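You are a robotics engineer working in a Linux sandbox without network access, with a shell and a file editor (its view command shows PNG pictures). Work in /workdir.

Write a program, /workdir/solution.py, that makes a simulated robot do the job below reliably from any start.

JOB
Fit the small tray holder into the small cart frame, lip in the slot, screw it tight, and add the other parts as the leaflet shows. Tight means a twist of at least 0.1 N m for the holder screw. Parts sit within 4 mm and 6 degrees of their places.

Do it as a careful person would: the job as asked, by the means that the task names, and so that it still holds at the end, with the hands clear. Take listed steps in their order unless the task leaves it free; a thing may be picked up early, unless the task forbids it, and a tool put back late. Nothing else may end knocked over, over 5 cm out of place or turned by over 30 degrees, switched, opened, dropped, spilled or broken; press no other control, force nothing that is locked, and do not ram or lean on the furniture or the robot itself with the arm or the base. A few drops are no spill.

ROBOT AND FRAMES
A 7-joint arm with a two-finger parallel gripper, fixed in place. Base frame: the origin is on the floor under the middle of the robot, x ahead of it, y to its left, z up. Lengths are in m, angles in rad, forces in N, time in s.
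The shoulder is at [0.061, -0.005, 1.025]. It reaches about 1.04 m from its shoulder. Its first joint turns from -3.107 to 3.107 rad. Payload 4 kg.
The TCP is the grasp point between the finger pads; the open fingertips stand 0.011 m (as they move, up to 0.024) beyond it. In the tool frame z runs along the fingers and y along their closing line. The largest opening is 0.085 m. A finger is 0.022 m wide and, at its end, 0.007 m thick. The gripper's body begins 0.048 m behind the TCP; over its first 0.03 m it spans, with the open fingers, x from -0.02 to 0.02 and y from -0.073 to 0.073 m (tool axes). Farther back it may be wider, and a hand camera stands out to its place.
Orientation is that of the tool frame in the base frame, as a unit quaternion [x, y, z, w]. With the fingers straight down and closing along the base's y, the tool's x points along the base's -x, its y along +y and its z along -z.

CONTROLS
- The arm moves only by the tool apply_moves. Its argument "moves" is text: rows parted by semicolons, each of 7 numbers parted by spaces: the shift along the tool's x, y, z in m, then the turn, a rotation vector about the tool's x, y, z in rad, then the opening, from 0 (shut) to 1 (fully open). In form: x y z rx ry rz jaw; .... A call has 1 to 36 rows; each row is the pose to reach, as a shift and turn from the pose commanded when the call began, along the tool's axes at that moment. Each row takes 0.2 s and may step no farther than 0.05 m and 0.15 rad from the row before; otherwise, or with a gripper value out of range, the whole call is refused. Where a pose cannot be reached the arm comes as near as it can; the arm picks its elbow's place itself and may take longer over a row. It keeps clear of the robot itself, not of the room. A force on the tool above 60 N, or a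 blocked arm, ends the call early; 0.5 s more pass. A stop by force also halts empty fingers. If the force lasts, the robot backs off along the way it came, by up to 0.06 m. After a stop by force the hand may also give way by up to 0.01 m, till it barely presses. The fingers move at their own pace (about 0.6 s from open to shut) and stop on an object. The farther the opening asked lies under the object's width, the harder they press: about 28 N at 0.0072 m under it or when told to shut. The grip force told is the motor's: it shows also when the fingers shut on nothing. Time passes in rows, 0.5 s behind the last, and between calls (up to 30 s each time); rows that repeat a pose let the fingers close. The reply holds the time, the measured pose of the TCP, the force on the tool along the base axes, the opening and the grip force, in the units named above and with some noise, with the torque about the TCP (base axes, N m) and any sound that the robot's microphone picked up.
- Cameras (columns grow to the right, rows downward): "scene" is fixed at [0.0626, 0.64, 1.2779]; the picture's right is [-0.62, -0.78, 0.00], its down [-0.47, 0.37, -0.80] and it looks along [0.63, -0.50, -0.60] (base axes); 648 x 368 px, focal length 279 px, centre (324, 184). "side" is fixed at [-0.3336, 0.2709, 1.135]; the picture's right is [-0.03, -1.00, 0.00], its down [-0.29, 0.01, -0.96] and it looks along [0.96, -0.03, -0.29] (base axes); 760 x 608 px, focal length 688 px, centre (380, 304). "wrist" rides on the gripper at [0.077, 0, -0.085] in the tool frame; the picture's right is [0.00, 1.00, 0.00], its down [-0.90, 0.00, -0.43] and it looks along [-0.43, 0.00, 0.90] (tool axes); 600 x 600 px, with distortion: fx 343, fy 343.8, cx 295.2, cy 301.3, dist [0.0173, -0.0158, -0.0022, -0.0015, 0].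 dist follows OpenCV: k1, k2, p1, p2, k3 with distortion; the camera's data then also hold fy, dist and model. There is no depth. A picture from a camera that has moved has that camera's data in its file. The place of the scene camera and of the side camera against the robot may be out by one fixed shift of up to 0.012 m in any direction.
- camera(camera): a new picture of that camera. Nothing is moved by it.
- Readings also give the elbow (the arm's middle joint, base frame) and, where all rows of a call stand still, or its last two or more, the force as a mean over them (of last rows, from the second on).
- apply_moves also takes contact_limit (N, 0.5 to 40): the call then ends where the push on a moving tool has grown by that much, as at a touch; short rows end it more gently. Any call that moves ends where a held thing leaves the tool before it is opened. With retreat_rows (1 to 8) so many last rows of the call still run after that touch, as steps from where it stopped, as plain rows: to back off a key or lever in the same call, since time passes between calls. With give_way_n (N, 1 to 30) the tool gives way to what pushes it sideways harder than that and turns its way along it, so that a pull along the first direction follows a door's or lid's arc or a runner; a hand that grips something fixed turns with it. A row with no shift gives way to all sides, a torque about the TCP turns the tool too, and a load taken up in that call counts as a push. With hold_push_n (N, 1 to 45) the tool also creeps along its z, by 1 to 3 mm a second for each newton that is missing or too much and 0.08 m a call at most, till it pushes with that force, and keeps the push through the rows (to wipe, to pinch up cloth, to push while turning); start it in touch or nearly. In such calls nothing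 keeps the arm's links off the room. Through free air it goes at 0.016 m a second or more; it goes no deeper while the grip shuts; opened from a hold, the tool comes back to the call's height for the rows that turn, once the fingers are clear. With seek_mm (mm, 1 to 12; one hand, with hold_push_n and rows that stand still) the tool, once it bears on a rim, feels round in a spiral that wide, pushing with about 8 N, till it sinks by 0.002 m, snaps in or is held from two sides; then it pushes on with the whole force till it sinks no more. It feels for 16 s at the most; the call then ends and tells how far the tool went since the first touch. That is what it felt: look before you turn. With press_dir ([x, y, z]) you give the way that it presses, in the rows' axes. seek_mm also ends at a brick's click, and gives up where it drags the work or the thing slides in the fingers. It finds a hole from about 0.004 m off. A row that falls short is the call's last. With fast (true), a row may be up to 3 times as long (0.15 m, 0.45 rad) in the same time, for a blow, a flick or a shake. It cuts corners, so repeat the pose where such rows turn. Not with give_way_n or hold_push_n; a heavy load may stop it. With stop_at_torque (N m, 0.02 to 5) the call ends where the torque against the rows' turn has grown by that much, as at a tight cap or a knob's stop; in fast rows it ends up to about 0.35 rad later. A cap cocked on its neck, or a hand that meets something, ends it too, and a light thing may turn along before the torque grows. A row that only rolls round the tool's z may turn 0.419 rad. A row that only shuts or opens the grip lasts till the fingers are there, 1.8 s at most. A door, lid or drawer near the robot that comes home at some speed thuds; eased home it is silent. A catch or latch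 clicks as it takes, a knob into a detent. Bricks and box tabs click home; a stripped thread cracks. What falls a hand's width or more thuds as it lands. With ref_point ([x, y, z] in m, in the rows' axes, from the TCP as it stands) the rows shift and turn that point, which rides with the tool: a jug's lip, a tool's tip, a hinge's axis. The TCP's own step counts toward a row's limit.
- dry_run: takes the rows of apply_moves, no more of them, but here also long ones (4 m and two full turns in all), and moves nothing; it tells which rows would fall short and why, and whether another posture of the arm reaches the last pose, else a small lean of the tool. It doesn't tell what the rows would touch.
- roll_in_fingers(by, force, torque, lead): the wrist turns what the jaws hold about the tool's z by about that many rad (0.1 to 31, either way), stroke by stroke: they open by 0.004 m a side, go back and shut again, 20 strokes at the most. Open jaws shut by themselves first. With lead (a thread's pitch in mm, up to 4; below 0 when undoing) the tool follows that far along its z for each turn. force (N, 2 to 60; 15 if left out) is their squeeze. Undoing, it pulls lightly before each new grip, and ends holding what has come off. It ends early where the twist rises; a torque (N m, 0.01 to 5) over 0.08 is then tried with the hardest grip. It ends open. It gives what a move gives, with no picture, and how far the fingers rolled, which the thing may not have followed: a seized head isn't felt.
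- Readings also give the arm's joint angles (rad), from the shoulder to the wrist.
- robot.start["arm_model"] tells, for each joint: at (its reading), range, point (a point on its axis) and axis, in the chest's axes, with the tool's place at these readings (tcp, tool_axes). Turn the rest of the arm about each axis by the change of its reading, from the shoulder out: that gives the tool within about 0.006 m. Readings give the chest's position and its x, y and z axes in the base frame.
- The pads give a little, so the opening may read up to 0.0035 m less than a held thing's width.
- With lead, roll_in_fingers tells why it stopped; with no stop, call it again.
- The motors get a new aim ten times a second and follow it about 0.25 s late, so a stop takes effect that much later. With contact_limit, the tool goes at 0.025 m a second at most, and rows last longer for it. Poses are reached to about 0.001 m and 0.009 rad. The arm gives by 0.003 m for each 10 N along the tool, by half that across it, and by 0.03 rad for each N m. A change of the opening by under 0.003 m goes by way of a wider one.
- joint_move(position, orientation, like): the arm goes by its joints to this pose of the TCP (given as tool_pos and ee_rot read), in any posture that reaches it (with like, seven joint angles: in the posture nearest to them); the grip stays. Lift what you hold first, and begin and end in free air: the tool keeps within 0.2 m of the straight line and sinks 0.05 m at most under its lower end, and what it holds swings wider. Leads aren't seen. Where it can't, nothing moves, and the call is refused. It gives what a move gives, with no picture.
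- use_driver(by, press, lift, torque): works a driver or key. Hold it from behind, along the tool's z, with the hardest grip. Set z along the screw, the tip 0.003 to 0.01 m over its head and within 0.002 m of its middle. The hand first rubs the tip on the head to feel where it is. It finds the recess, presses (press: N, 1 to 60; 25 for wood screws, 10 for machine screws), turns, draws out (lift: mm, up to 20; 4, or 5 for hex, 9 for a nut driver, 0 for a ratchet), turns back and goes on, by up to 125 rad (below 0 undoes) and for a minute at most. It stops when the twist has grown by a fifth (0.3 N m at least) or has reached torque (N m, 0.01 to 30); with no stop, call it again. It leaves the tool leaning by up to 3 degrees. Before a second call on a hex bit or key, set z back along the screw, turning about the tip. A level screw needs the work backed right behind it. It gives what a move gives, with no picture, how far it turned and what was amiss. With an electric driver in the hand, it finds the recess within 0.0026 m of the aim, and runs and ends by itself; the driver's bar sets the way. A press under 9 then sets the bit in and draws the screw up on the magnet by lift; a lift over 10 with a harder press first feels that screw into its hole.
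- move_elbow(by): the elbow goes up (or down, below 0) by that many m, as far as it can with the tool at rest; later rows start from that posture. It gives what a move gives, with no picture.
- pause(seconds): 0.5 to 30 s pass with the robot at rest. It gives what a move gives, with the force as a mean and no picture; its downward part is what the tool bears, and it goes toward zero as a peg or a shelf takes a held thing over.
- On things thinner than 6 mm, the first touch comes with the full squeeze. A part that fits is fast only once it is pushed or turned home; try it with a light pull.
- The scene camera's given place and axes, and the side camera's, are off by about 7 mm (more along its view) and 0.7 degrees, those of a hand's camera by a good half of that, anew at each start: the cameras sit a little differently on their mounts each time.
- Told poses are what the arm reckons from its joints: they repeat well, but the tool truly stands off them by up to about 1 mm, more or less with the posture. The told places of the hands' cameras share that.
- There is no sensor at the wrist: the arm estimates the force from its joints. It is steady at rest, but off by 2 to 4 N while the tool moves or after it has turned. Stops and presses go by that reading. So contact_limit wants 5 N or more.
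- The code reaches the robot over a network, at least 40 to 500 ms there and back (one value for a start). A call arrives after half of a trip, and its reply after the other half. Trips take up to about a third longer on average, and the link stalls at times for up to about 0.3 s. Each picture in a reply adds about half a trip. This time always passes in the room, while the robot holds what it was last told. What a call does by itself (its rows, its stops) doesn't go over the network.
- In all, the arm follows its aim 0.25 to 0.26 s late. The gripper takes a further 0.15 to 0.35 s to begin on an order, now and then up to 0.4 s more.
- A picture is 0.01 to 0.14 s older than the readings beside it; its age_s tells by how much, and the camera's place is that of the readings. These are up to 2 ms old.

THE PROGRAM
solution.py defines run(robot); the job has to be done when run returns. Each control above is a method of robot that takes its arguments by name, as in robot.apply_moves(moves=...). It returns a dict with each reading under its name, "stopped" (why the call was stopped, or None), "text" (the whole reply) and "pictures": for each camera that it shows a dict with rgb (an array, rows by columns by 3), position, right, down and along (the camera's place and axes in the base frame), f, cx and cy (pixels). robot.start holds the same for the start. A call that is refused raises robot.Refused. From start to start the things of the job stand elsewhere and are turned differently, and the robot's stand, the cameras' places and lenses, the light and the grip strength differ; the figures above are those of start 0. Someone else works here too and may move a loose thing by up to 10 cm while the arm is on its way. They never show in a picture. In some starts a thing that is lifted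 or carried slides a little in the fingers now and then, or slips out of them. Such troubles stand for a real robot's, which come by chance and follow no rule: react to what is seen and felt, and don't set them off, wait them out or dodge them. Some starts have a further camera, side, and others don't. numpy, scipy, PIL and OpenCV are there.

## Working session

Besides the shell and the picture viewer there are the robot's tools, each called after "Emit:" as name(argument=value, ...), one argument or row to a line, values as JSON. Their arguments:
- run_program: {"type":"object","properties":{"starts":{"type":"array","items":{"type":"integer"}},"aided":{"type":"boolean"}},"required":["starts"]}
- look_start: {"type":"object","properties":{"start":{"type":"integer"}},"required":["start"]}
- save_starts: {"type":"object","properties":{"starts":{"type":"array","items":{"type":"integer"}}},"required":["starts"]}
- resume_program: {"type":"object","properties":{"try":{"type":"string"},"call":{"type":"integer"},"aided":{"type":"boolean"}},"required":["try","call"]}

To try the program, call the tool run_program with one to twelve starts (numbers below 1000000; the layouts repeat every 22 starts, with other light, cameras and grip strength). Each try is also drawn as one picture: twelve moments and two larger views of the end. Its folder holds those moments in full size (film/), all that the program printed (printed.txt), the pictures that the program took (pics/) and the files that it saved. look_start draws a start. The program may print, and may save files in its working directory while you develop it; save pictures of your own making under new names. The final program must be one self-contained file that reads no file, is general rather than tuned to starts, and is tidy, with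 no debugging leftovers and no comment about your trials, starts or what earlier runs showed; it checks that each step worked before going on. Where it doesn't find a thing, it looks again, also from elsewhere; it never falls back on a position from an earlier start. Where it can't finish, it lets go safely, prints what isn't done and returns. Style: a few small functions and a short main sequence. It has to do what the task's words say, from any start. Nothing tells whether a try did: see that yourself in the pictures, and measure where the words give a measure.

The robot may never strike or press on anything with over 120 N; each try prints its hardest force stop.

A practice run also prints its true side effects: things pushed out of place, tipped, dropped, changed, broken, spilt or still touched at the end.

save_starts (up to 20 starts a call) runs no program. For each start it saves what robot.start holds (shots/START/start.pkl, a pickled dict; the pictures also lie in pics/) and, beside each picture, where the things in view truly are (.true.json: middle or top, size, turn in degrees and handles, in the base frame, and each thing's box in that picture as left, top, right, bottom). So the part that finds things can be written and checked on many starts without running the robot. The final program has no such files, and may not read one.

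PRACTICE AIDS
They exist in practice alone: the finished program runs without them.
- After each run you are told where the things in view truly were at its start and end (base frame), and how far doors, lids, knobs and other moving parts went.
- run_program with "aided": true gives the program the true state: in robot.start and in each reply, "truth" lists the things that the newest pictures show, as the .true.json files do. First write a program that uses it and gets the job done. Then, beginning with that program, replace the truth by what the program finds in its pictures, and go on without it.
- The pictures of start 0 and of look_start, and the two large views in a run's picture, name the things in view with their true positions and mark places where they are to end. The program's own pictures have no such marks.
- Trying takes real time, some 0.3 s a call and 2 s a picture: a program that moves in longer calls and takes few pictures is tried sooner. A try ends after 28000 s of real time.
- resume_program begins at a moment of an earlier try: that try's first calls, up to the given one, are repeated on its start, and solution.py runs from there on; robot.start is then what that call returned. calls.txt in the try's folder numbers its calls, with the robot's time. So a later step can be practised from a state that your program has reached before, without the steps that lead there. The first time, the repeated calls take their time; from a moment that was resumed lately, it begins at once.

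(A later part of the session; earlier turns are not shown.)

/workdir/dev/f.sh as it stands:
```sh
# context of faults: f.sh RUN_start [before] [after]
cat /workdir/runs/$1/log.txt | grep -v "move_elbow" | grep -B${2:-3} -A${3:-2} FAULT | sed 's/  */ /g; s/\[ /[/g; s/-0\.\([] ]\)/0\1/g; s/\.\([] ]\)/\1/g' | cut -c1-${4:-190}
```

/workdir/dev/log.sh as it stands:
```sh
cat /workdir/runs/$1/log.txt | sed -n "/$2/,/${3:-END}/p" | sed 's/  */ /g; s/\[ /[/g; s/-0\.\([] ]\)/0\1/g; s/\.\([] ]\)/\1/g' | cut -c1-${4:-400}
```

Emit:
run_program(
  starts=[2,4,8,9,11,12,15,19],
  aided=true,
)

```text
start 2: the program ran to its end; ended at 1296 s after 435 calls; force stops 0; side effects: gc liner broken; picture: runs/046_start2/film.png
truly, at the start (base frame, m): small tray holder middle [0.331, 0.285, 0.769], turned -41.0 degrees; grease cup middle [0.521, 0.148, 0.755], turned 139.0 degrees; foil insert middle [0.802, -0.247, 0.756], turned -121.0 degrees; small drip tray middle [0.779, -0.035, 0.763], turned -48.0 degrees; drain strainer middle [0.655, 0.148, 0.754], turned 74.0 degrees; holder screw middle [0.506, 0.255, 0.751], turned 135.0 degrees; holder screw middle [0.514, 0.289, 0.751], turned -80.0 degrees; hose clip middle [0.417, 0.392, 0.749], turned 66.0 degrees
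truly, at the end (base frame, m): small tray holder middle [0.589, 0.156, 0.816], turned -45.0 degrees; grease cup middle [0.592, 0.158, 0.776], turned -45.0 degrees; foil insert middle [0.799, -0.246, 0.741], turned -150.0 degrees; small drip tray middle [0.779, -0.035, 0.763], turned -48.0 degrees; drain strainer middle [0.515, 0.374, 0.761], turned 127.0 degrees; holder screw middle [0.48, 0.128, 0.82], turned -126.0 degrees; holder screw middle [0.562, 0.046, 0.82], turned -73.0 degrees; hose clip middle [0.417, 0.392, 0.749], turned 66.0 degrees; cross screwdriver middle [0.221, 0.392, 0.755], turned 50.0 degrees
END calls 435 ['@334 the foil insert does not sit as it should', '@434 the foil insert is not to be seen']

start 4: the program ran to its end; ended at 208 s after 64 calls; force stops 0; side effects: none; picture: runs/046_start4/film.png
truly, at the start (base frame, m): small tray holder middle [0.573, 0.07, 0.769], turned -89.0 degrees; grease cup middle [0.461, -0.251, 0.755], turned -79.0 degrees; foil insert middle [0.519, -0.562, 0.756], turned -109.0 degrees; small drip tray middle [0.699, -0.527, 0.763], turned -87.0 degrees; drain strainer middle [0.478, -0.063, 0.754], turned -55.0 degrees; holder screw middle [0.794, -0.074, 0.751], turned 134.0 degrees; holder screw middle [0.707, 0.203, 0.751], turned 43.0 degrees; hose clip middle [0.577, -0.222, 0.757], turned -122.0 degrees; cross screwdriver middle [0.528, 0.242, 0.755], turned 2.0 degrees
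truly, at the end (base frame, m): small tray holder middle [0.573, 0.07, 0.769], turned -89.0 degrees; grease cup middle [0.461, -0.251, 0.755], turned -79.0 degrees; foil insert middle [0.519, -0.562, 0.756], turned -109.0 degrees; small drip tray middle [0.699, -0.527, 0.763], turned -87.0 degrees; drain strainer middle [0.478, -0.063, 0.754], turned -55.0 degrees; holder screw middle [0.794, -0.074, 0.751], turned 134.0 degrees; holder screw middle [0.707, 0.203, 0.751], turned 43.0 degrees; hose clip middle [0.649, -0.278, 0.754], turned -108.0 degrees; grease catcher leaflet middle [0.946, -0.14, 0.873], turned -93.0 degrees
END calls 64 ['@42 the hose clip is not where it was', '@50 the hand cannot get at the hose clip', '@57 the hand cannot get at the hose clip', '@64 the hand cannot get at the hose clip', 'CRASH']

start 8: the program ran to its end; ended at 1690 s after 573 calls; force stops 0; side effects: none; picture: runs/046_start8/film.png
truly, at the start (base frame, m): small tray holder middle [0.126, 0.472, 0.769], turned 70.0 degrees; grease cup middle [0.339, 0.337, 0.755], turned 150.0 degrees; foil insert middle [0.447, 0.098, 0.756], turned -152.0 degrees; small drip tray middle [0.627, 0.177, 0.763], turned 117.0 degrees; drain strainer middle [0.207, 0.787, 0.754], turned -117.0 degrees; holder screw middle [0.395, 0.423, 0.751], turned 65.0 degrees; holder screw middle [0.351, 0.447, 0.751], turned 25.0 degrees; hose clip middle [0.318, 0.666, 0.749], turned 73.0 degrees; grease catcher leaflet middle [0.604, 0.586, 0.873], turned -51.0 degrees
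truly, at the end (base frame, m): small tray holder middle [0.377, 0.368, 0.816], turned -45.0 degrees; grease cup middle [0.378, 0.37, 0.776], turned -45.0 degrees; foil insert middle [0.378, 0.372, 0.779], turned -46.0 degrees; small drip tray middle [0.379, 0.371, 0.83], turned -45.0 degrees; drain strainer middle [0.379, 0.371, 0.816], turned -146.0 degrees; holder screw middle [0.268, 0.34, 0.82], turned 26.0 degrees; holder screw middle [0.35, 0.258, 0.82], turned -75.0 degrees; hose clip middle [0.453, 0.295, 0.835], turned 135.0 degrees; cross screwdriver middle [0.06, 0.687, 0.755], turned 56.0 degrees
END calls 573 ['@427 the hose clip does not go down into its place', '@473 the hose clip does not sit as it should', '@571 the hose clip is not to be seen']

start 9: the program ran to its end; ended at 1124 s after 366 calls; force stops 0; side effects: none; picture: runs/046_start9/film.png
truly, at the start (base frame, m): small tray holder middle [0.395, 0.023, 0.769], turned -90.0 degrees; grease cup middle [0.337, -0.465, 0.755], turned -168.0 degrees; foil insert middle [0.422, -0.684, 0.756], turned -38.0 degrees; small drip tray middle [0.557, -0.435, 0.763], turned -22.0 degrees; drain strainer middle [0.546, 0.238, 0.754], turned -71.0 degrees; holder screw middle [0.5, -0.29, 0.751], turned -144.0 degrees; hose clip middle [0.517, -0.228, 0.757], turned -58.0 degrees; grease catcher leaflet middle [0.788, -0.278, 0.873], turned -91.0 degrees
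truly, at the end (base frame, m): small tray holder middle [0.477, -0.205, 0.816], turned -90.0 degrees; grease cup middle [0.479, -0.206, 0.776], turned 90.0 degrees; foil insert middle [0.481, -0.207, 0.779], turned -91.0 degrees; small drip tray middle [0.48, -0.206, 0.83], turned -91.0 degrees; drain strainer middle [0.48, -0.206, 0.816], turned -130.0 degrees; holder screw middle [0.38, -0.264, 0.82], turned -120.0 degrees; hose clip middle [0.479, -0.312, 0.834], turned 90.0 degrees; grease catcher leaflet middle [0.788, -0.278, 0.873], turned -91.0 degrees
END calls 366 ['@86 the tray holder is not where it was']

start 11: the program ran to its end; ended at 558 s after 170 calls; force stops 0; side effects: none; picture: runs/046_start11/film.png
truly, at the start (base frame, m): small tray holder middle [0.478, 0.202, 0.769], turned -72.0 degrees; grease cup middle [0.428, -0.336, 0.755], turned -102.0 degrees; foil insert middle [0.602, -0.455, 0.756], turned -52.0 degrees; small drip tray middle [0.64, -0.282, 0.763], turned 170.0 degrees; drain strainer middle [0.636, -0.12, 0.754], turned -115.0 degrees; holder screw middle [0.645, -0.07, 0.751], turned 107.0 degrees; holder screw middle [0.775, 0.294, 0.751], turned -115.0 degrees; hose clip middle [0.636, 0.257, 0.757], turned 27.0 degrees
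truly, at the end (base frame, m): small tray holder middle [0.576, -0.056, 0.816], turned -90.0 degrees; grease cup middle [0.428, -0.336, 0.755], turned -102.0 degrees; foil insert middle [0.602, -0.455, 0.756], turned -52.0 degrees; small drip tray middle [0.64, -0.282, 0.763], turned 170.0 degrees; drain strainer middle [0.679, 0.151, 0.761], turned -55.0 degrees; holder screw middle [0.678, 0.289, 0.755], turned 139.0 degrees; holder screw middle [0.48, 0.002, 0.82], turned -148.0 degrees; hose clip middle [0.636, 0.257, 0.757], turned 27.0 degrees; cross screwdriver middle [0.514, 0.376, 0.755], turned -7.0 degrees
END calls 170 ['@139 stopped in row 7: the held thing left the tool; the commande', '@140 the second screw left the fingers', '@154 the second screw is not where it was', '@170 the hand cannot get at the second screw', 'CRASH']

start 12: the program ran to its end; ended at 1440 s after 470 calls; force stops 0; side effects: none; picture: runs/046_start12/film.png
truly, at the start (base frame, m): small tray holder middle [0.445, 0.185, 0.769], turned 87.0 degrees; grease cup middle [0.545, -0.139, 0.755], turned 151.0 degrees; foil insert middle [0.538, -0.561, 0.756], turned -97.0 degrees; small drip tray middle [0.458, -0.354, 0.763], turned -153.0 degrees; drain strainer middle [0.538, 0.046, 0.754], turned -108.0 degrees; holder screw middle [0.513, -0.046, 0.751], turned -127.0 degrees; holder screw middle [0.755, 0.229, 0.751], turned 50.0 degrees; hose clip middle [0.664, -0.116, 0.757], turned -103.0 degrees
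truly, at the end (base frame, m): small tray holder middle [0.526, -0.106, 0.816], turned -90.0 degrees; grease cup middle [0.529, -0.107, 0.776], turned 90.0 degrees; foil insert middle [0.53, -0.107, 0.779], turned -90.0 degrees; small drip tray middle [0.53, -0.107, 0.83], turned -90.0 degrees; drain strainer middle [0.53, -0.107, 0.816], turned 164.0 degrees; holder screw middle [0.43, -0.164, 0.82], turned -21.0 degrees
END calls 470 ['@285 the grease cup is not where it was', '@413 the hose clip does not sit as it should', '@433 the hand cannot get at the hose clip', '@470 the hand cannot get at the hose clip', 'CRASH']

start 15: the program ran to its end; ended at 492 s after 157 calls; force stops 0; side effects: none; picture: runs/046_start15/film.png
truly, at the start (base frame, m): small tray holder middle [0.469, 0.049, 0.769], turned 173.0 degrees; grease cup middle [0.482, -0.392, 0.755], turned -6.0 degrees; foil insert middle [0.388, -0.54, 0.756], turned 134.0 degrees; small drip tray middle [0.66, -0.471, 0.763], turned -6.0 degrees; drain strainer middle [0.729, 0.102, 0.754], turned 90.0 degrees; holder screw middle [0.84, 0.095, 0.751], turned 117.0 degrees; holder screw middle [0.716, -0.228, 0.751], turned -76.0 degrees; hose clip middle [0.565, -0.153, 0.757], turned -179.0 degrees; grease catcher leaflet middle [0.867, -0.257, 0.873], turned -91.0 degrees
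truly, at the end (base frame, m): small tray holder middle [0.469, 0.049, 0.769], turned 173.0 degrees; grease cup middle [0.482, -0.392, 0.755], turned -6.0 degrees; foil insert middle [0.388, -0.54, 0.756], turned 134.0 degrees; small drip tray middle [0.66, -0.471, 0.763], turned -6.0 degrees; drain strainer middle [0.729, 0.102, 0.754], turned 90.0 degrees; holder screw middle [0.84, 0.095, 0.751], turned 117.0 degrees; holder screw middle [0.716, -0.228, 0.751], turned -76.0 degrees; hose clip middle [0.632, 0.053, 0.768], turned -84.0 degrees
END calls 157 ['@54 the hose clip left the fingers', '@156 the hose clip is not to be seen']

start 19: the program ran to its end; ended at 1160 s after 340 calls; force stops 0; side effects: none; picture: runs/046_start19/film.png
truly, at the start (base frame, m): small tray holder middle [0.496, -0.002, 0.769], turned -88.0 degrees; grease cup middle [0.506, -0.491, 0.755], turned 138.0 degrees; foil insert middle [0.446, -0.701, 0.756], turned 54.0 degrees; small drip tray middle [0.719, -0.601, 0.763], turned -116.0 degrees; drain strainer middle [0.595, -0.236, 0.754], turned 122.0 degrees; holder screw middle [0.63, 0.032, 0.751], turned 68.0 degrees; holder screw middle [0.741, 0.052, 0.751], turned -90.0 degrees; hose clip middle [0.743, 0.093, 0.749], turned 177.0 degrees; cross screwdriver middle [0.629, 0.188, 0.755], turned -1.0 degrees
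truly, at the end (base frame, m): small tray holder middle [0.577, -0.257, 0.816], turned -90.0 degrees; grease cup middle [0.506, -0.491, 0.755], turned 138.0 degrees; foil insert middle [0.446, -0.701, 0.756], turned 54.0 degrees; small drip tray middle [0.719, -0.601, 0.763], turned -116.0 degrees; drain strainer middle [0.679, -0.048, 0.761], turned 152.0 degrees; holder screw middle [0.48, -0.314, 0.82], turned -164.0 degrees; hose clip middle [0.743, 0.093, 0.749], turned 177.0 degrees
END calls 340 ['@226 a pose is out of reach', '@339 the screwdriver is not to be seen']
```

```bash
cd /workdir; echo "-- 2"; sh dev/f.sh 046_start2 6 1 | head -8; echo "-- 8";  sh dev/log.sh 046_start8 "push in the hose" END 180 | grep -v "move_elbow\|match" | head -60; echo "-- 12"; sh dev/log.sh 046_start12 "push in the hose" END 180 | grep -v "move_elbow" | head -30
```

```text
-- 2
== lay in the foil insert @318 t=1015 cpu=40
 @318 pick foil insert [435.4 -136.7 0 ] y104 t0.0 roll/lean [-10 0 10] w 6
 @322 confirm foil insert 0.96 moved [-0.2 0.4 0 0 0 0.1] [435 -137 0] y104 t0.0 TRUE d[0.1 0.1 -0.5] t0
 w 4.8 f 37.0
 release at [435.8 -136.7 1.8] y74 t0.3
 @333 confirm foil insert 0.06 moved [0.8 4.2 0 0 0 -7.1] [435.4 -136.7 0 ] y74 t0.0 TRUE d[-3.1 -1.6 -15.5] t83
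 @334 FAULT the foil insert does not sit as it should
 match foil insert [667.4 229.6 0 ] y172 t0.0 0.17/0.46 alt 0.14/0.49
-- 8
== push in the hose clip @378 t=1143 cpu=46
 @378 pick hose clip [-251.3 150 8.7] y94 t90.0 roll/lean [-20 0 15] w 27.4
 @381 confirm hose clip 0.64 moved [0 -0.4 -0.2 0.3 0 0 ] [-250.8 149.9 8.7] y94 t90.0 TRUE d[-0.6 1.5 0.3] t90
 w 28.0 f 43.6
 @388 hold hose clip w28.0 ['0.78', '0.77', '0.78', '0.78'] [0.3 -0.7 -0.1 0 3.9 -0.2] TRUE d[0 1.6 1.2] t90
 @388 over [-226.8 2.5 8.7] y64 t90.0 roll/lean [-53 0 19]
 @390 hold hose clip w28.0 ['0.77', '0.77', '0.77', '0.77'] [-0.3 0.2 -0.2 0 0.1 0.2] TRUE d[0.4 1.9 1.4] t86
 release at [-227.1 2.9 8.7] y64 t89.8
 @395 confirm hose clip 0.69 moved [0 -0.1 0.2 -0.8 0 0 ] [-226.6 2.7 8.7] y65 t90.0 TRUE d[0 2.5 0.3] t90
 @396 pick hose clip [-226.6 2.7 8.7] y65 t90.0 roll/lean [-51 0 -32] w 27.4
 @399 confirm hose clip 0.81 moved [0 0.6 0 0.6 0 0 ] [-227.2 2.9 8.7] y64 t90.0 TRUE d[0.4 2.3 0.3] t90
 w 28.5 f 43.5
 @407 hold hose clip w28.5 ['0.72', '0.56', '0.73', '0.66'] [-2 0.4 0.9 -0.4 0 0 ] TRUE d[-1 0.9 1 ] t1
 @407 over [106 0 75.4] y180 t0.0 roll/lean [99 0 58]
 @409 hold hose clip w28.5 ['0.81', '0.81', '0.69', '0.65'] [0.2 0.1 0.3 0.1 -1.1 -0.2] TRUE d[-1.6 1.5 0.1] t1
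 base 0.87 [-0.8 -0.9]
 @416 hold hose clip w28.0 ['0.80', '0.81', '0.80', '0.81'] [-0.1 0.3 0.4 0.1 0 -0.1] TRUE d[-1.7 1.4 -0.2] t1
 base 0.88 [0 0.2]
 @418 apply_moves [123.4 1 107.1] [-0.5, -0.1, 2.4] 0.028 {'stopped': 'stopped in row 11: the force on the tool changed by as much '}
 @423 hold hose clip w28.0 ['0.81', '0.82', '0.81', '0.81'] [-0.1 0.1 0.4 0 -0.5 0 ] TRUE d[-2.3 1.1 -0.4] t2
 base 0.87 [0.1 -0.1]
 @427 FAULT the hose clip does not go down into its place
 @428 hold hose clip w28.0 ['0.87', '0.89', '0.83', '0.88'] [-0.9 0.3 0.1 0.5 2.3 0.3] TRUE d[-2.4 1.4 -0.7] t2
 @433 hold hose clip w28.0 ['0.67', '0.66', '0.68', '0.55'] [3 -1.8 -1.3 -0.7 -2.7 0 ] TRUE d[-0.2 0.8 -0.5] t89
 @433 over [-228 2.5 8.7] y64 t90.0 roll/lean [-52 0 -34]
 @435 hold hose clip w28.0 ['0.76', '0.73', '0.48', '0.75'] [0.2 -0.3 -0.4 -0.5 0.6 -0.3] TRUE d[-0.5 1.8 0.4] t92
 release at [-227.5 2.8 8.8] y64 t89.6
 @440 confirm hose clip 0.84 moved [0 -0.1 0.2 0.2 0 0 ] [-227.9 2.6 8.7] y64 t90.0 TRUE d[0.3 2.2 0.3] t90
 @449 SEEK hose clip [-227.3 3.3 8.7] y64 t90.0
 @449 pick hose clip [-227.3 3.3 8.7] y64 t90.0 roll/lean [-52 0 -32] w 27.4
 @454 confirm hose clip 0.79 moved [0 0.2 -0.2 0 0 0 ] [-227.6 3.2 8.7] y64 t90.0 TRUE d[0 1.7 0.3] t90
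 w 28.0 f 44.2
 @462 hold hose clip w28.0 ['0.75', '0.46', '0.65', '0.75'] [-1.9 0.3 -0.3 0.5 0.4 0.1] TRUE d[-1.7 0.8 0.9] t1
 @462 over [106 0 75.4] y180 t0.0 roll/lean [100 -1 58]
 @464 hold hose clip w28.0 ['0.77', '0.77', '0.70', '0.75'] [-0.1 1.2 0.7 1.3 -1.4 0.2] TRUE d[-1.4 1.3 0.4] t1
 base 0.83 [0.1 0.1]
 @468 apply_moves [122.8 1 107.1] [1.5, -1.6, 6.5] 0.028 {'heard': 'snap'}
 release at [106.6 0 76.6] y-180 t0.8
 @469 apply_moves [122.8 1.1 107 ] [1.1, -0.3, -2.4] 0.0392 {'heard': 'pop'}
 @472 confirm hose clip 0.37 moved [0.6 -0.4 0 0 0 -1 ] [106 0 75.4] y180 t0.0 TRUE d[-1.4 1.1 2.4] t0
 @473 FAULT the hose clip does not sit as it should
 @571 FAULT the hose clip is not to be seen
 @571 SEEK hose clip [106 0 75.4] y180 t0.0
Stopped: the hose clip is not to be seen Not done: push in the hose clip.
END calls 573 cpu 166 ['@427 the hose clip does not go down into its place', '@473 the hose clip does not sit as it should', '@571 the hose clip is not to be seen']
-- 12
== push in the hose clip @371 t=1140 cpu=44
 @371 pick hose clip [9.7 135.3 0 ] y168 t0.0 roll/lean [-1 0 -15] w 17.4
 @374 confirm hose clip 0.80 moved [-0.3 0.8 0 0 0 -0.1] [9.8 134.4 0 ] y168 t0.0 TRUE d[0.1 1 -0.2] t0
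 w 17.9 f 20.7
 @381 hold hose clip w17.9 ['0.81', '0.82', '0.81', '0.82'] [0.3 1 -0.7 1.2 -0.2 -0.2] TRUE d[-0.3 0.8 0.6] t1
 @381 over [-256.6 100.1 5.4] y-150 t0.0 roll/lean [15 0 -14]
 @383 hold hose clip w17.9 ['0.86', '0.85', '0.85', '0.82'] [0.2 0.1 -0.5 -0.4 -0.4 -0.1] TRUE d[-0.8 1.2 1.4] t1
 base 1.00 [0.1 -0.2]
 @385 apply_moves [-260.4 105.9 60.6] [-1.3, 0.1, 2.1] 0.0179 {'stopped': 'stopped in row 11: the force on the tool changed by as much '}
 @386 apply_moves [-260.6 105.9 60.6] [-2.5, 0.2, 0.1] 0.0179 {'stopped': 'stopped in row 5: the force on the tool changed by as much a'}
 @387 apply_moves [-260.8 104.7 52.1] [-1.1, -2.4, 0.9] 0.0179 {'stopped': 'stopped in row 3: it sank and bears again, or is held from t', 'the tool went since the first touch': [-
 release at [-256.6 98.2 7 ] y-150 t0.9
 @391 confirm hose clip 0.85 moved [0.6 -0.3 0 0 0 0.2] [-257.4 100.1 5.4] y-150 t0.0 TRUE d[0.3 0.4 -0.6] t0
 @392 pick hose clip [-257.4 100.1 5.4] y-150 t0.0 roll/lean [-75 0 0] w 27.4
 @395 confirm hose clip 0.81 moved [0 0.2 0 0 0 0.1] [-257.3 99.9 5.4] y-150 t0.0 TRUE d[0.3 0.6 -0.6] t0
 w 28.1 f 21.2
 @403 hold hose clip w28.1 ['0.77', '0.77', '0.62', '0.64'] [0 -0.1 -1.2 0 0.2 -0.3] TRUE d[0.1 0.2 0.7] t1
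 @403 over [106 0 75.4] y180 t0.0 roll/lean [-66 0 0]
 @405 hold hose clip w28.1 ['0.79', '0.78', '0.79', '0.80'] [0.6 0 0.5 -0.1 -0.8 0 ] TRUE d[0.3 -0.3 1.2] t1
 base 0.76 [0.2 -0.3]
 @408 apply_moves [106.4 0.3 123.2] [-2.5, 0.0, 5.6] 0.0281 {'heard': 'snap'}
 release at [105.9 0.2 75.6] y-180 t0.3
 @412 confirm hose clip 0.41 moved [0.1 0 0 0 0 1 ] [106 0 75.4] y180 t0.0 TRUE d[0.1 0.1 1.4] t0
 @413 FAULT the hose clip does not sit as it should
 match hose clip [61.6 -6.8 34.5] y-86 t0.0 0.78/0.07 alt 0.76/0.07
 match hose clip [61.6 -6.8 34.5] y-86 t0.0 0.78/0.07 alt 0.76/0.07
 match hose clip [59.7 50.2 8.7] y-160 t90.0 0.88/0.14 alt 0.83/0.11
 @433 SEEK hose clip [59.7 50.2 8.7] y-160 t90.0
 @433 FAULT the hand cannot get at the hose clip
 match hose clip [146.2 -49.7 13.7] y-128 t90.0 0.46/0.04 alt 0.35/0.03
```

```bash
cd /workdir; wc -l dev/p*.py; cat dev/p1_geom.py dev/p2_shapes.py
```

```text
  172 dev/p1_geom.py
   39 dev/p2_shapes.py
  180 dev/p3_view.py
  173 dev/p4_arm.py
  118 dev/p5_things.py
  132 dev/p6_plan.py
  367 dev/p7_job.py
   26 dev/p8_main.py
 1207 total
"""Assemble the grease catcher: holder, two screws, cup, foil, tray, strainer, clip."""
from collections import namedtuple
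from contextlib import suppress
from dataclasses import dataclass
from functools import lru_cache
from itertools import islice, product

import cv2
import numpy as np
from scipy.spatial import ConvexHull
from scipy.spatial.transform import Rotation

MM = 0.001
DEG = np.pi / 180
BENCH_Z = 0.74
UP = np.array([0.0, 0.0, 1.0])
SHOULDER = np.array([0.061, -0.005, 1.025])
UPPER_ARM, FOREARM, HAND_LENGTH = 0.4208, 0.3143, 0.3095


# ---------------------------------------------------------------- poses (4 x 4)

def pose(shift=(0, 0, 0), turn=(0, 0, 0)):
    T = np.eye(4)
    T[:3, :3] = Rotation.from_rotvec(np.array(turn, float)).as_matrix()
    T[:3, 3] = shift
    return T


def mm(x=0.0, y=0.0, z=0.0):
    return pose(np.array([x, y, z]) * MM)


def deg(x=0.0, y=0.0, z=0.0):
    return pose(turn=np.array([x, y, z]) * DEG)


def inv(T):
    return np.linalg.inv(T)


def apply(T, points):
    return np.asarray(points) @ T[:3, :3].T + T[:3, 3]


def turn_of(T):
    return Rotation.from_matrix(T[:3, :3]).as_rotvec()


def norm(v):
    return np.linalg.norm(v, axis=-1)


def unit(v):
    return v / np.maximum(norm(v), 1e-12)[..., None]


def wrap(angle):
    return (angle + np.pi) % (2 * np.pi) - np.pi


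def upright(T):
    return T[2, 2] > 0.95


def close(A, B, shift, turn):
    """Whether two poses agree within so many mm and degrees."""
    return norm((A - B)[:3, 3]) < shift * MM and norm(turn_of(inv(A) @ B)) < turn * DEG


# ---------------------------------------------------------------- shapes (drawn in mm)

def oblong(x0, x1, y0, y1, z):
    return [(x0, y0, z), (x1, y0, z), (x1, y1, z), (x0, y1, z)]


def box(x0, x1, y0, y1, z0, z1):
    return oblong(x0, x1, y0, y1, z0) + oblong(x0, x1, y0, y1, z1)


def rim(x, y, z):
    return oblong(-x, x, -y, y, z)


def ring(r, z, x=0.0, y=0.0):
    return [(x + r * np.cos(a), y + r * np.sin(a), z) for a in np.arange(24) * 15 * DEG]


def handle(*sections):
    """Rounded squares, each given by its half width and height."""
    return [(0.92 * r * x / k, 0.99 * r * y / k, z) for r, z in sections for x, y, _ in ring(1, 0)
            for k in [np.linalg.norm((x, y), 2.9)]]


def mirrored(*solids, axis=0):
    return list(solids) + [np.array(s) * (1 - 2 * np.eye(3)[axis]) for s in solids]


def pan(x0, y0, x1, y1, z):
    """A floor and four walls that slope outward."""
    return ([box(-x0, x0, -y0, y0, 0, 1)] + mirrored(oblong(x0 - 1, x0, -y0, y0, 0) + oblong(x1 - 1, x1, -y1, y1, z))
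            + mirrored(oblong(-x0, x0, y0 - 1, y0, 0) + oblong(-x1, x1, y1 - 1, y1, z), axis=1))


def flange(x0, y0, x1, y1, z0, z1):
    return mirrored(box(x0, x1, -y1, y1, z0, z1)) + mirrored(box(-x0, x0, y0, y1, z0, z1), axis=1)


def hull_edges(hull):
    """The edges of a convex hull, each with the normals of its two faces."""
    normals = hull.equations[:, :3]
    for i, neighbours in enumerate(hull.neighbors):
        for k, j in enumerate(neighbours):
            if i < j and normals[i] @ normals[j] < 0.9999:
                a, b = hull.points[np.delete(hull.simplices[i], k)]
                yield a, b, normals[i], normals[j]


class Shape:
    """Convex solids. Pictures show the outline of `solids`, and `marks`, but not of `faint` solids."""

    def __init__(self, solids=(), marks=(), faint=(), step=4.0):
        hulls = [ConvexHull(np.array(s, float) * MM) for s in list(solids) + list(faint)]
        self.planes = [np.unique(h.equations.round(7), axis=0) for h in hulls]
        self.bounds = [(h.min_bound[:, None], h.max_bound[:, None]) for h in hulls]
        rows = []
        for i, hull in enumerate(hulls):
            found = np.vstack([self.sample(*edge, step) for edge in hull_edges(hull)])
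            points, _, a, b = np.hsplit(found, 4)
            seam = np.minimum(self.distance(points + (4 * a - b) * 5e-5), self.distance(points + (4 * b - a) * 5e-5))
            found[(seam < 0) | (i >= len(solids)), 6:] = 0
            rows.append(found)
        self.solids = [np.vstack([hull.points, found[:, :3]]) for hull, found in zip(hulls, rows)]
        for mark in marks:
            mark = np.array(mark, float) * MM
            rows += [self.sample(a, b, UP, -UP, step) for a, b in zip(mark, np.roll(mark, -1, 0))]
        self.points, self.tangents, self.face_a, self.face_b = np.hsplit(np.vstack(rows), 4)
        self.middle = (self.points.min(0) + self.points.max(0)) / 2
        self.radius = norm(self.points - self.middle).max()

    @staticmethod
    def sample(a, b, face_a, face_b, step):
        n = max(1, round(norm(b - a) / (step * MM)))
        points = a + (b - a) * (np.arange(n)[:, None] + 0.5) / n
        return np.hstack([points, np.tile(np.r_[unit(b - a), face_a, face_b], (n, 1))])

    def distance(self, points):
        """How far each point is outside the shape, at the least."""
        return np.min([(p[:, :3] @ points.T + p[:, 3:]).max(0) for p in self.planes], axis=0)

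    def cuts(self, starts, ends, margin):
        """Which of the lines from starts to ends come within a margin of the shape."""
        cut = np.zeros(len(starts), bool)
        low, high = np.minimum(starts.T, ends.T, order="C") - margin, np.maximum(starts.T, ends.T, order="C") + margin
        for p, (least, most) in zip(self.planes, self.bounds):
            near = np.flatnonzero(((low < most) & (high > least)).all(0))
            if len(near):
                slope = p[:, :3] @ (ends[near] - starts[near]).T + 1e-12
                meets = (margin - p[:, :3] @ starts[near].T - p[:, 3:]) / slope
                cut[near] |= np.where(slope < 0, meets, 0).max(0, initial=0) < np.where(slope > 0, meets, 1).min(0, initial=1)
        return cut

    def hides(self, points, eye):
        return self.cuts(points, points + 0.9 * (eye - points), -0.1 * MM)

    def outline(self, eye):
        """Indices of the points that show as an edge from the eye."""
        sight = eye - self.points
        index = np.flatnonzero((sight * self.face_a).sum(1) * (sight * self.face_b).sum(1) < 0)
        return index[~self.hides(self.points[index], eye)]


FRAME = Shape(
    [box(-120, 120, -115, -86, 81.7, 83.7), box(-120, 120, -115, -113, 57, 83.7),
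     box(-120, 120, 92.5, 115, 81.7, 83.7), box(-120, 120, 113, 115, 10.5, 83.7)]
    + mirrored(box(94.8, 120, -84.3, 84.3, 82, 84), box(118, 120, -100, 100, 10.5, 84),
               *mirrored(box(120, 122, 94, 117, 0, 110), box(99, 122, 115, 117, 0, 110), axis=1)),
    marks=[ring(3, 83.4, -58, -99), ring(3, 83.4, 58, -99), ring(4.1, 84, 106, 0), oblong(-21, 21, 101.2, 105.8, 83.4),
           [(26, 103.5, 83.7), (35.7, 109, 83.7), (35.7, 98, 83.7)]],
    faint=mirrored(*mirrored(box(122, 144, 94, 114, 0, 5), axis=1)))
HOLDER = Shape(
    [box(-85, 85, 78.3, 104.2, 37.7, 39.4), box(-85, 85, 78.3, 80, 37.7, 52.6)]
    + mirrored(box(-65.5, 65.5, 40.2, 48, 0, 1.5), axis=1)
    + mirrored(box(83.5, 85, -74, 80, 37.7, 57.3), box(65.5, 85, -80.7, 80, 37.7, 39.4),
               box(46.3, 85, -111.2, -80.7, 37.7, 39.4), box(68.4, 83, -79.5, -78, 37.7, 46),
               box(64, 65.5, -48, 48, 0, 39.4), box(50.5, 65.5, -48, 48, 0, 1.5)),
    marks=[ring(4, 39.2, -58, -99.2), ring(4, 39.2, 58, -99.2), oblong(-72.5, -32, 86.4, 98.5, 39.4)],
    faint=[box(-19, 19, 102.7, 104.2, 26, 38)])
CUP = Shape(flange(46.8, 36.8, 55, 45, 28.3, 30), faint=pan(40.7, 31.5, 48, 38, 28.3))
FOIL = Shape(marks=[rim(48.5, 38.5, 33), rim(42.7, 32.7, 33)],
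             faint=flange(42.7, 32.7, 48.5, 38.5, 32, 33) + pan(38.3, 28.3, 43.7, 33.7, 32))
TRAY = Shape([box(-23.2, 23.2, -73.2, -62.8, 22, 45.3)],
             marks=[rim(81, 76, 31), rim(60.7, 57.6, 21.9), rim(38, 36, 2.2), ring(10.3, 2.2)],
             faint=pan(39, 37, 61.7, 58.6, 21) + flange(60.7, 57.6, 81, 76, 20.5, 21.9) + flange(80, 75, 81, 76, 21, 31))
SCREW = Shape([ring(5, 16) + ring(5, 20) + ring(4.6, 21.9), ring(2.3, 0) + ring(2.85, 0.8) + ring(2.85, 16)],
              marks=[ring(4.6, 22)], step=1.5)
STRAINER = Shape([ring(20, 7) + ring(20, 9), ring(6.6, 9) + ring(6.6, 27) + ring(5.8, 28)],
                 faint=[ring(8, 0) + ring(8, 7)], step=2)
CLIP = Shape([box(-8.7, 8.7, -13.7, 13.7, 8.6, 17), ring(3.3, 0) + ring(3.3, 8.6)]
             + mirrored(box(-8.7, 8.7, 8, 13.7, 17, 34.5), box(-8.7, 8.7, 5, 13.7, 29.3, 34.5), axis=1), step=2)
BLOCK = Shape(marks=[rim(100.3, 26.3, 14), ring(9.8, 14, 68), ring(4.2, 14, 18), ring(3, 14, -28), ring(3, 14, -72)],
              faint=[box(-100, 100, -26, 26, 0, 14)])
DRIVER = Shape([ring(0.5, 0) + ring(2.5, 3) + ring(2.5, 103), handle((8, 103), (12, 105.5), (12.6, 110), (12.2, 127)),
                handle((12.2, 127), (14.2, 135), (15.8, 147), (16.3, 165), (16.3, 188), (15.7, 197), (12.6, 201.5), (6, 204.3))],
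               marks=[ring(2.7, 15), handle((12.4, 127)), handle((16.5, 187.8))], step=3)
LEAFLET = Shape(marks=[[(-210, 0, 1), (210, 0, 1), (210, 134, 265), (-210, 134, 265)]],
                faint=[oblong(-210, 210, 0, 200, 0) + oblong(-210, 210, 135, 140, 265)], step=10)
SURROUNDS = Shape(faint=mirrored(box(596, 900, -500, 450, -2, 0))
                  + [box(-600, 600, -500, -242, -2, 0), box(-900, 900, 455, 700, 0, 900), box(332, 850, 302, 455, 0, 150)], step=30)
```

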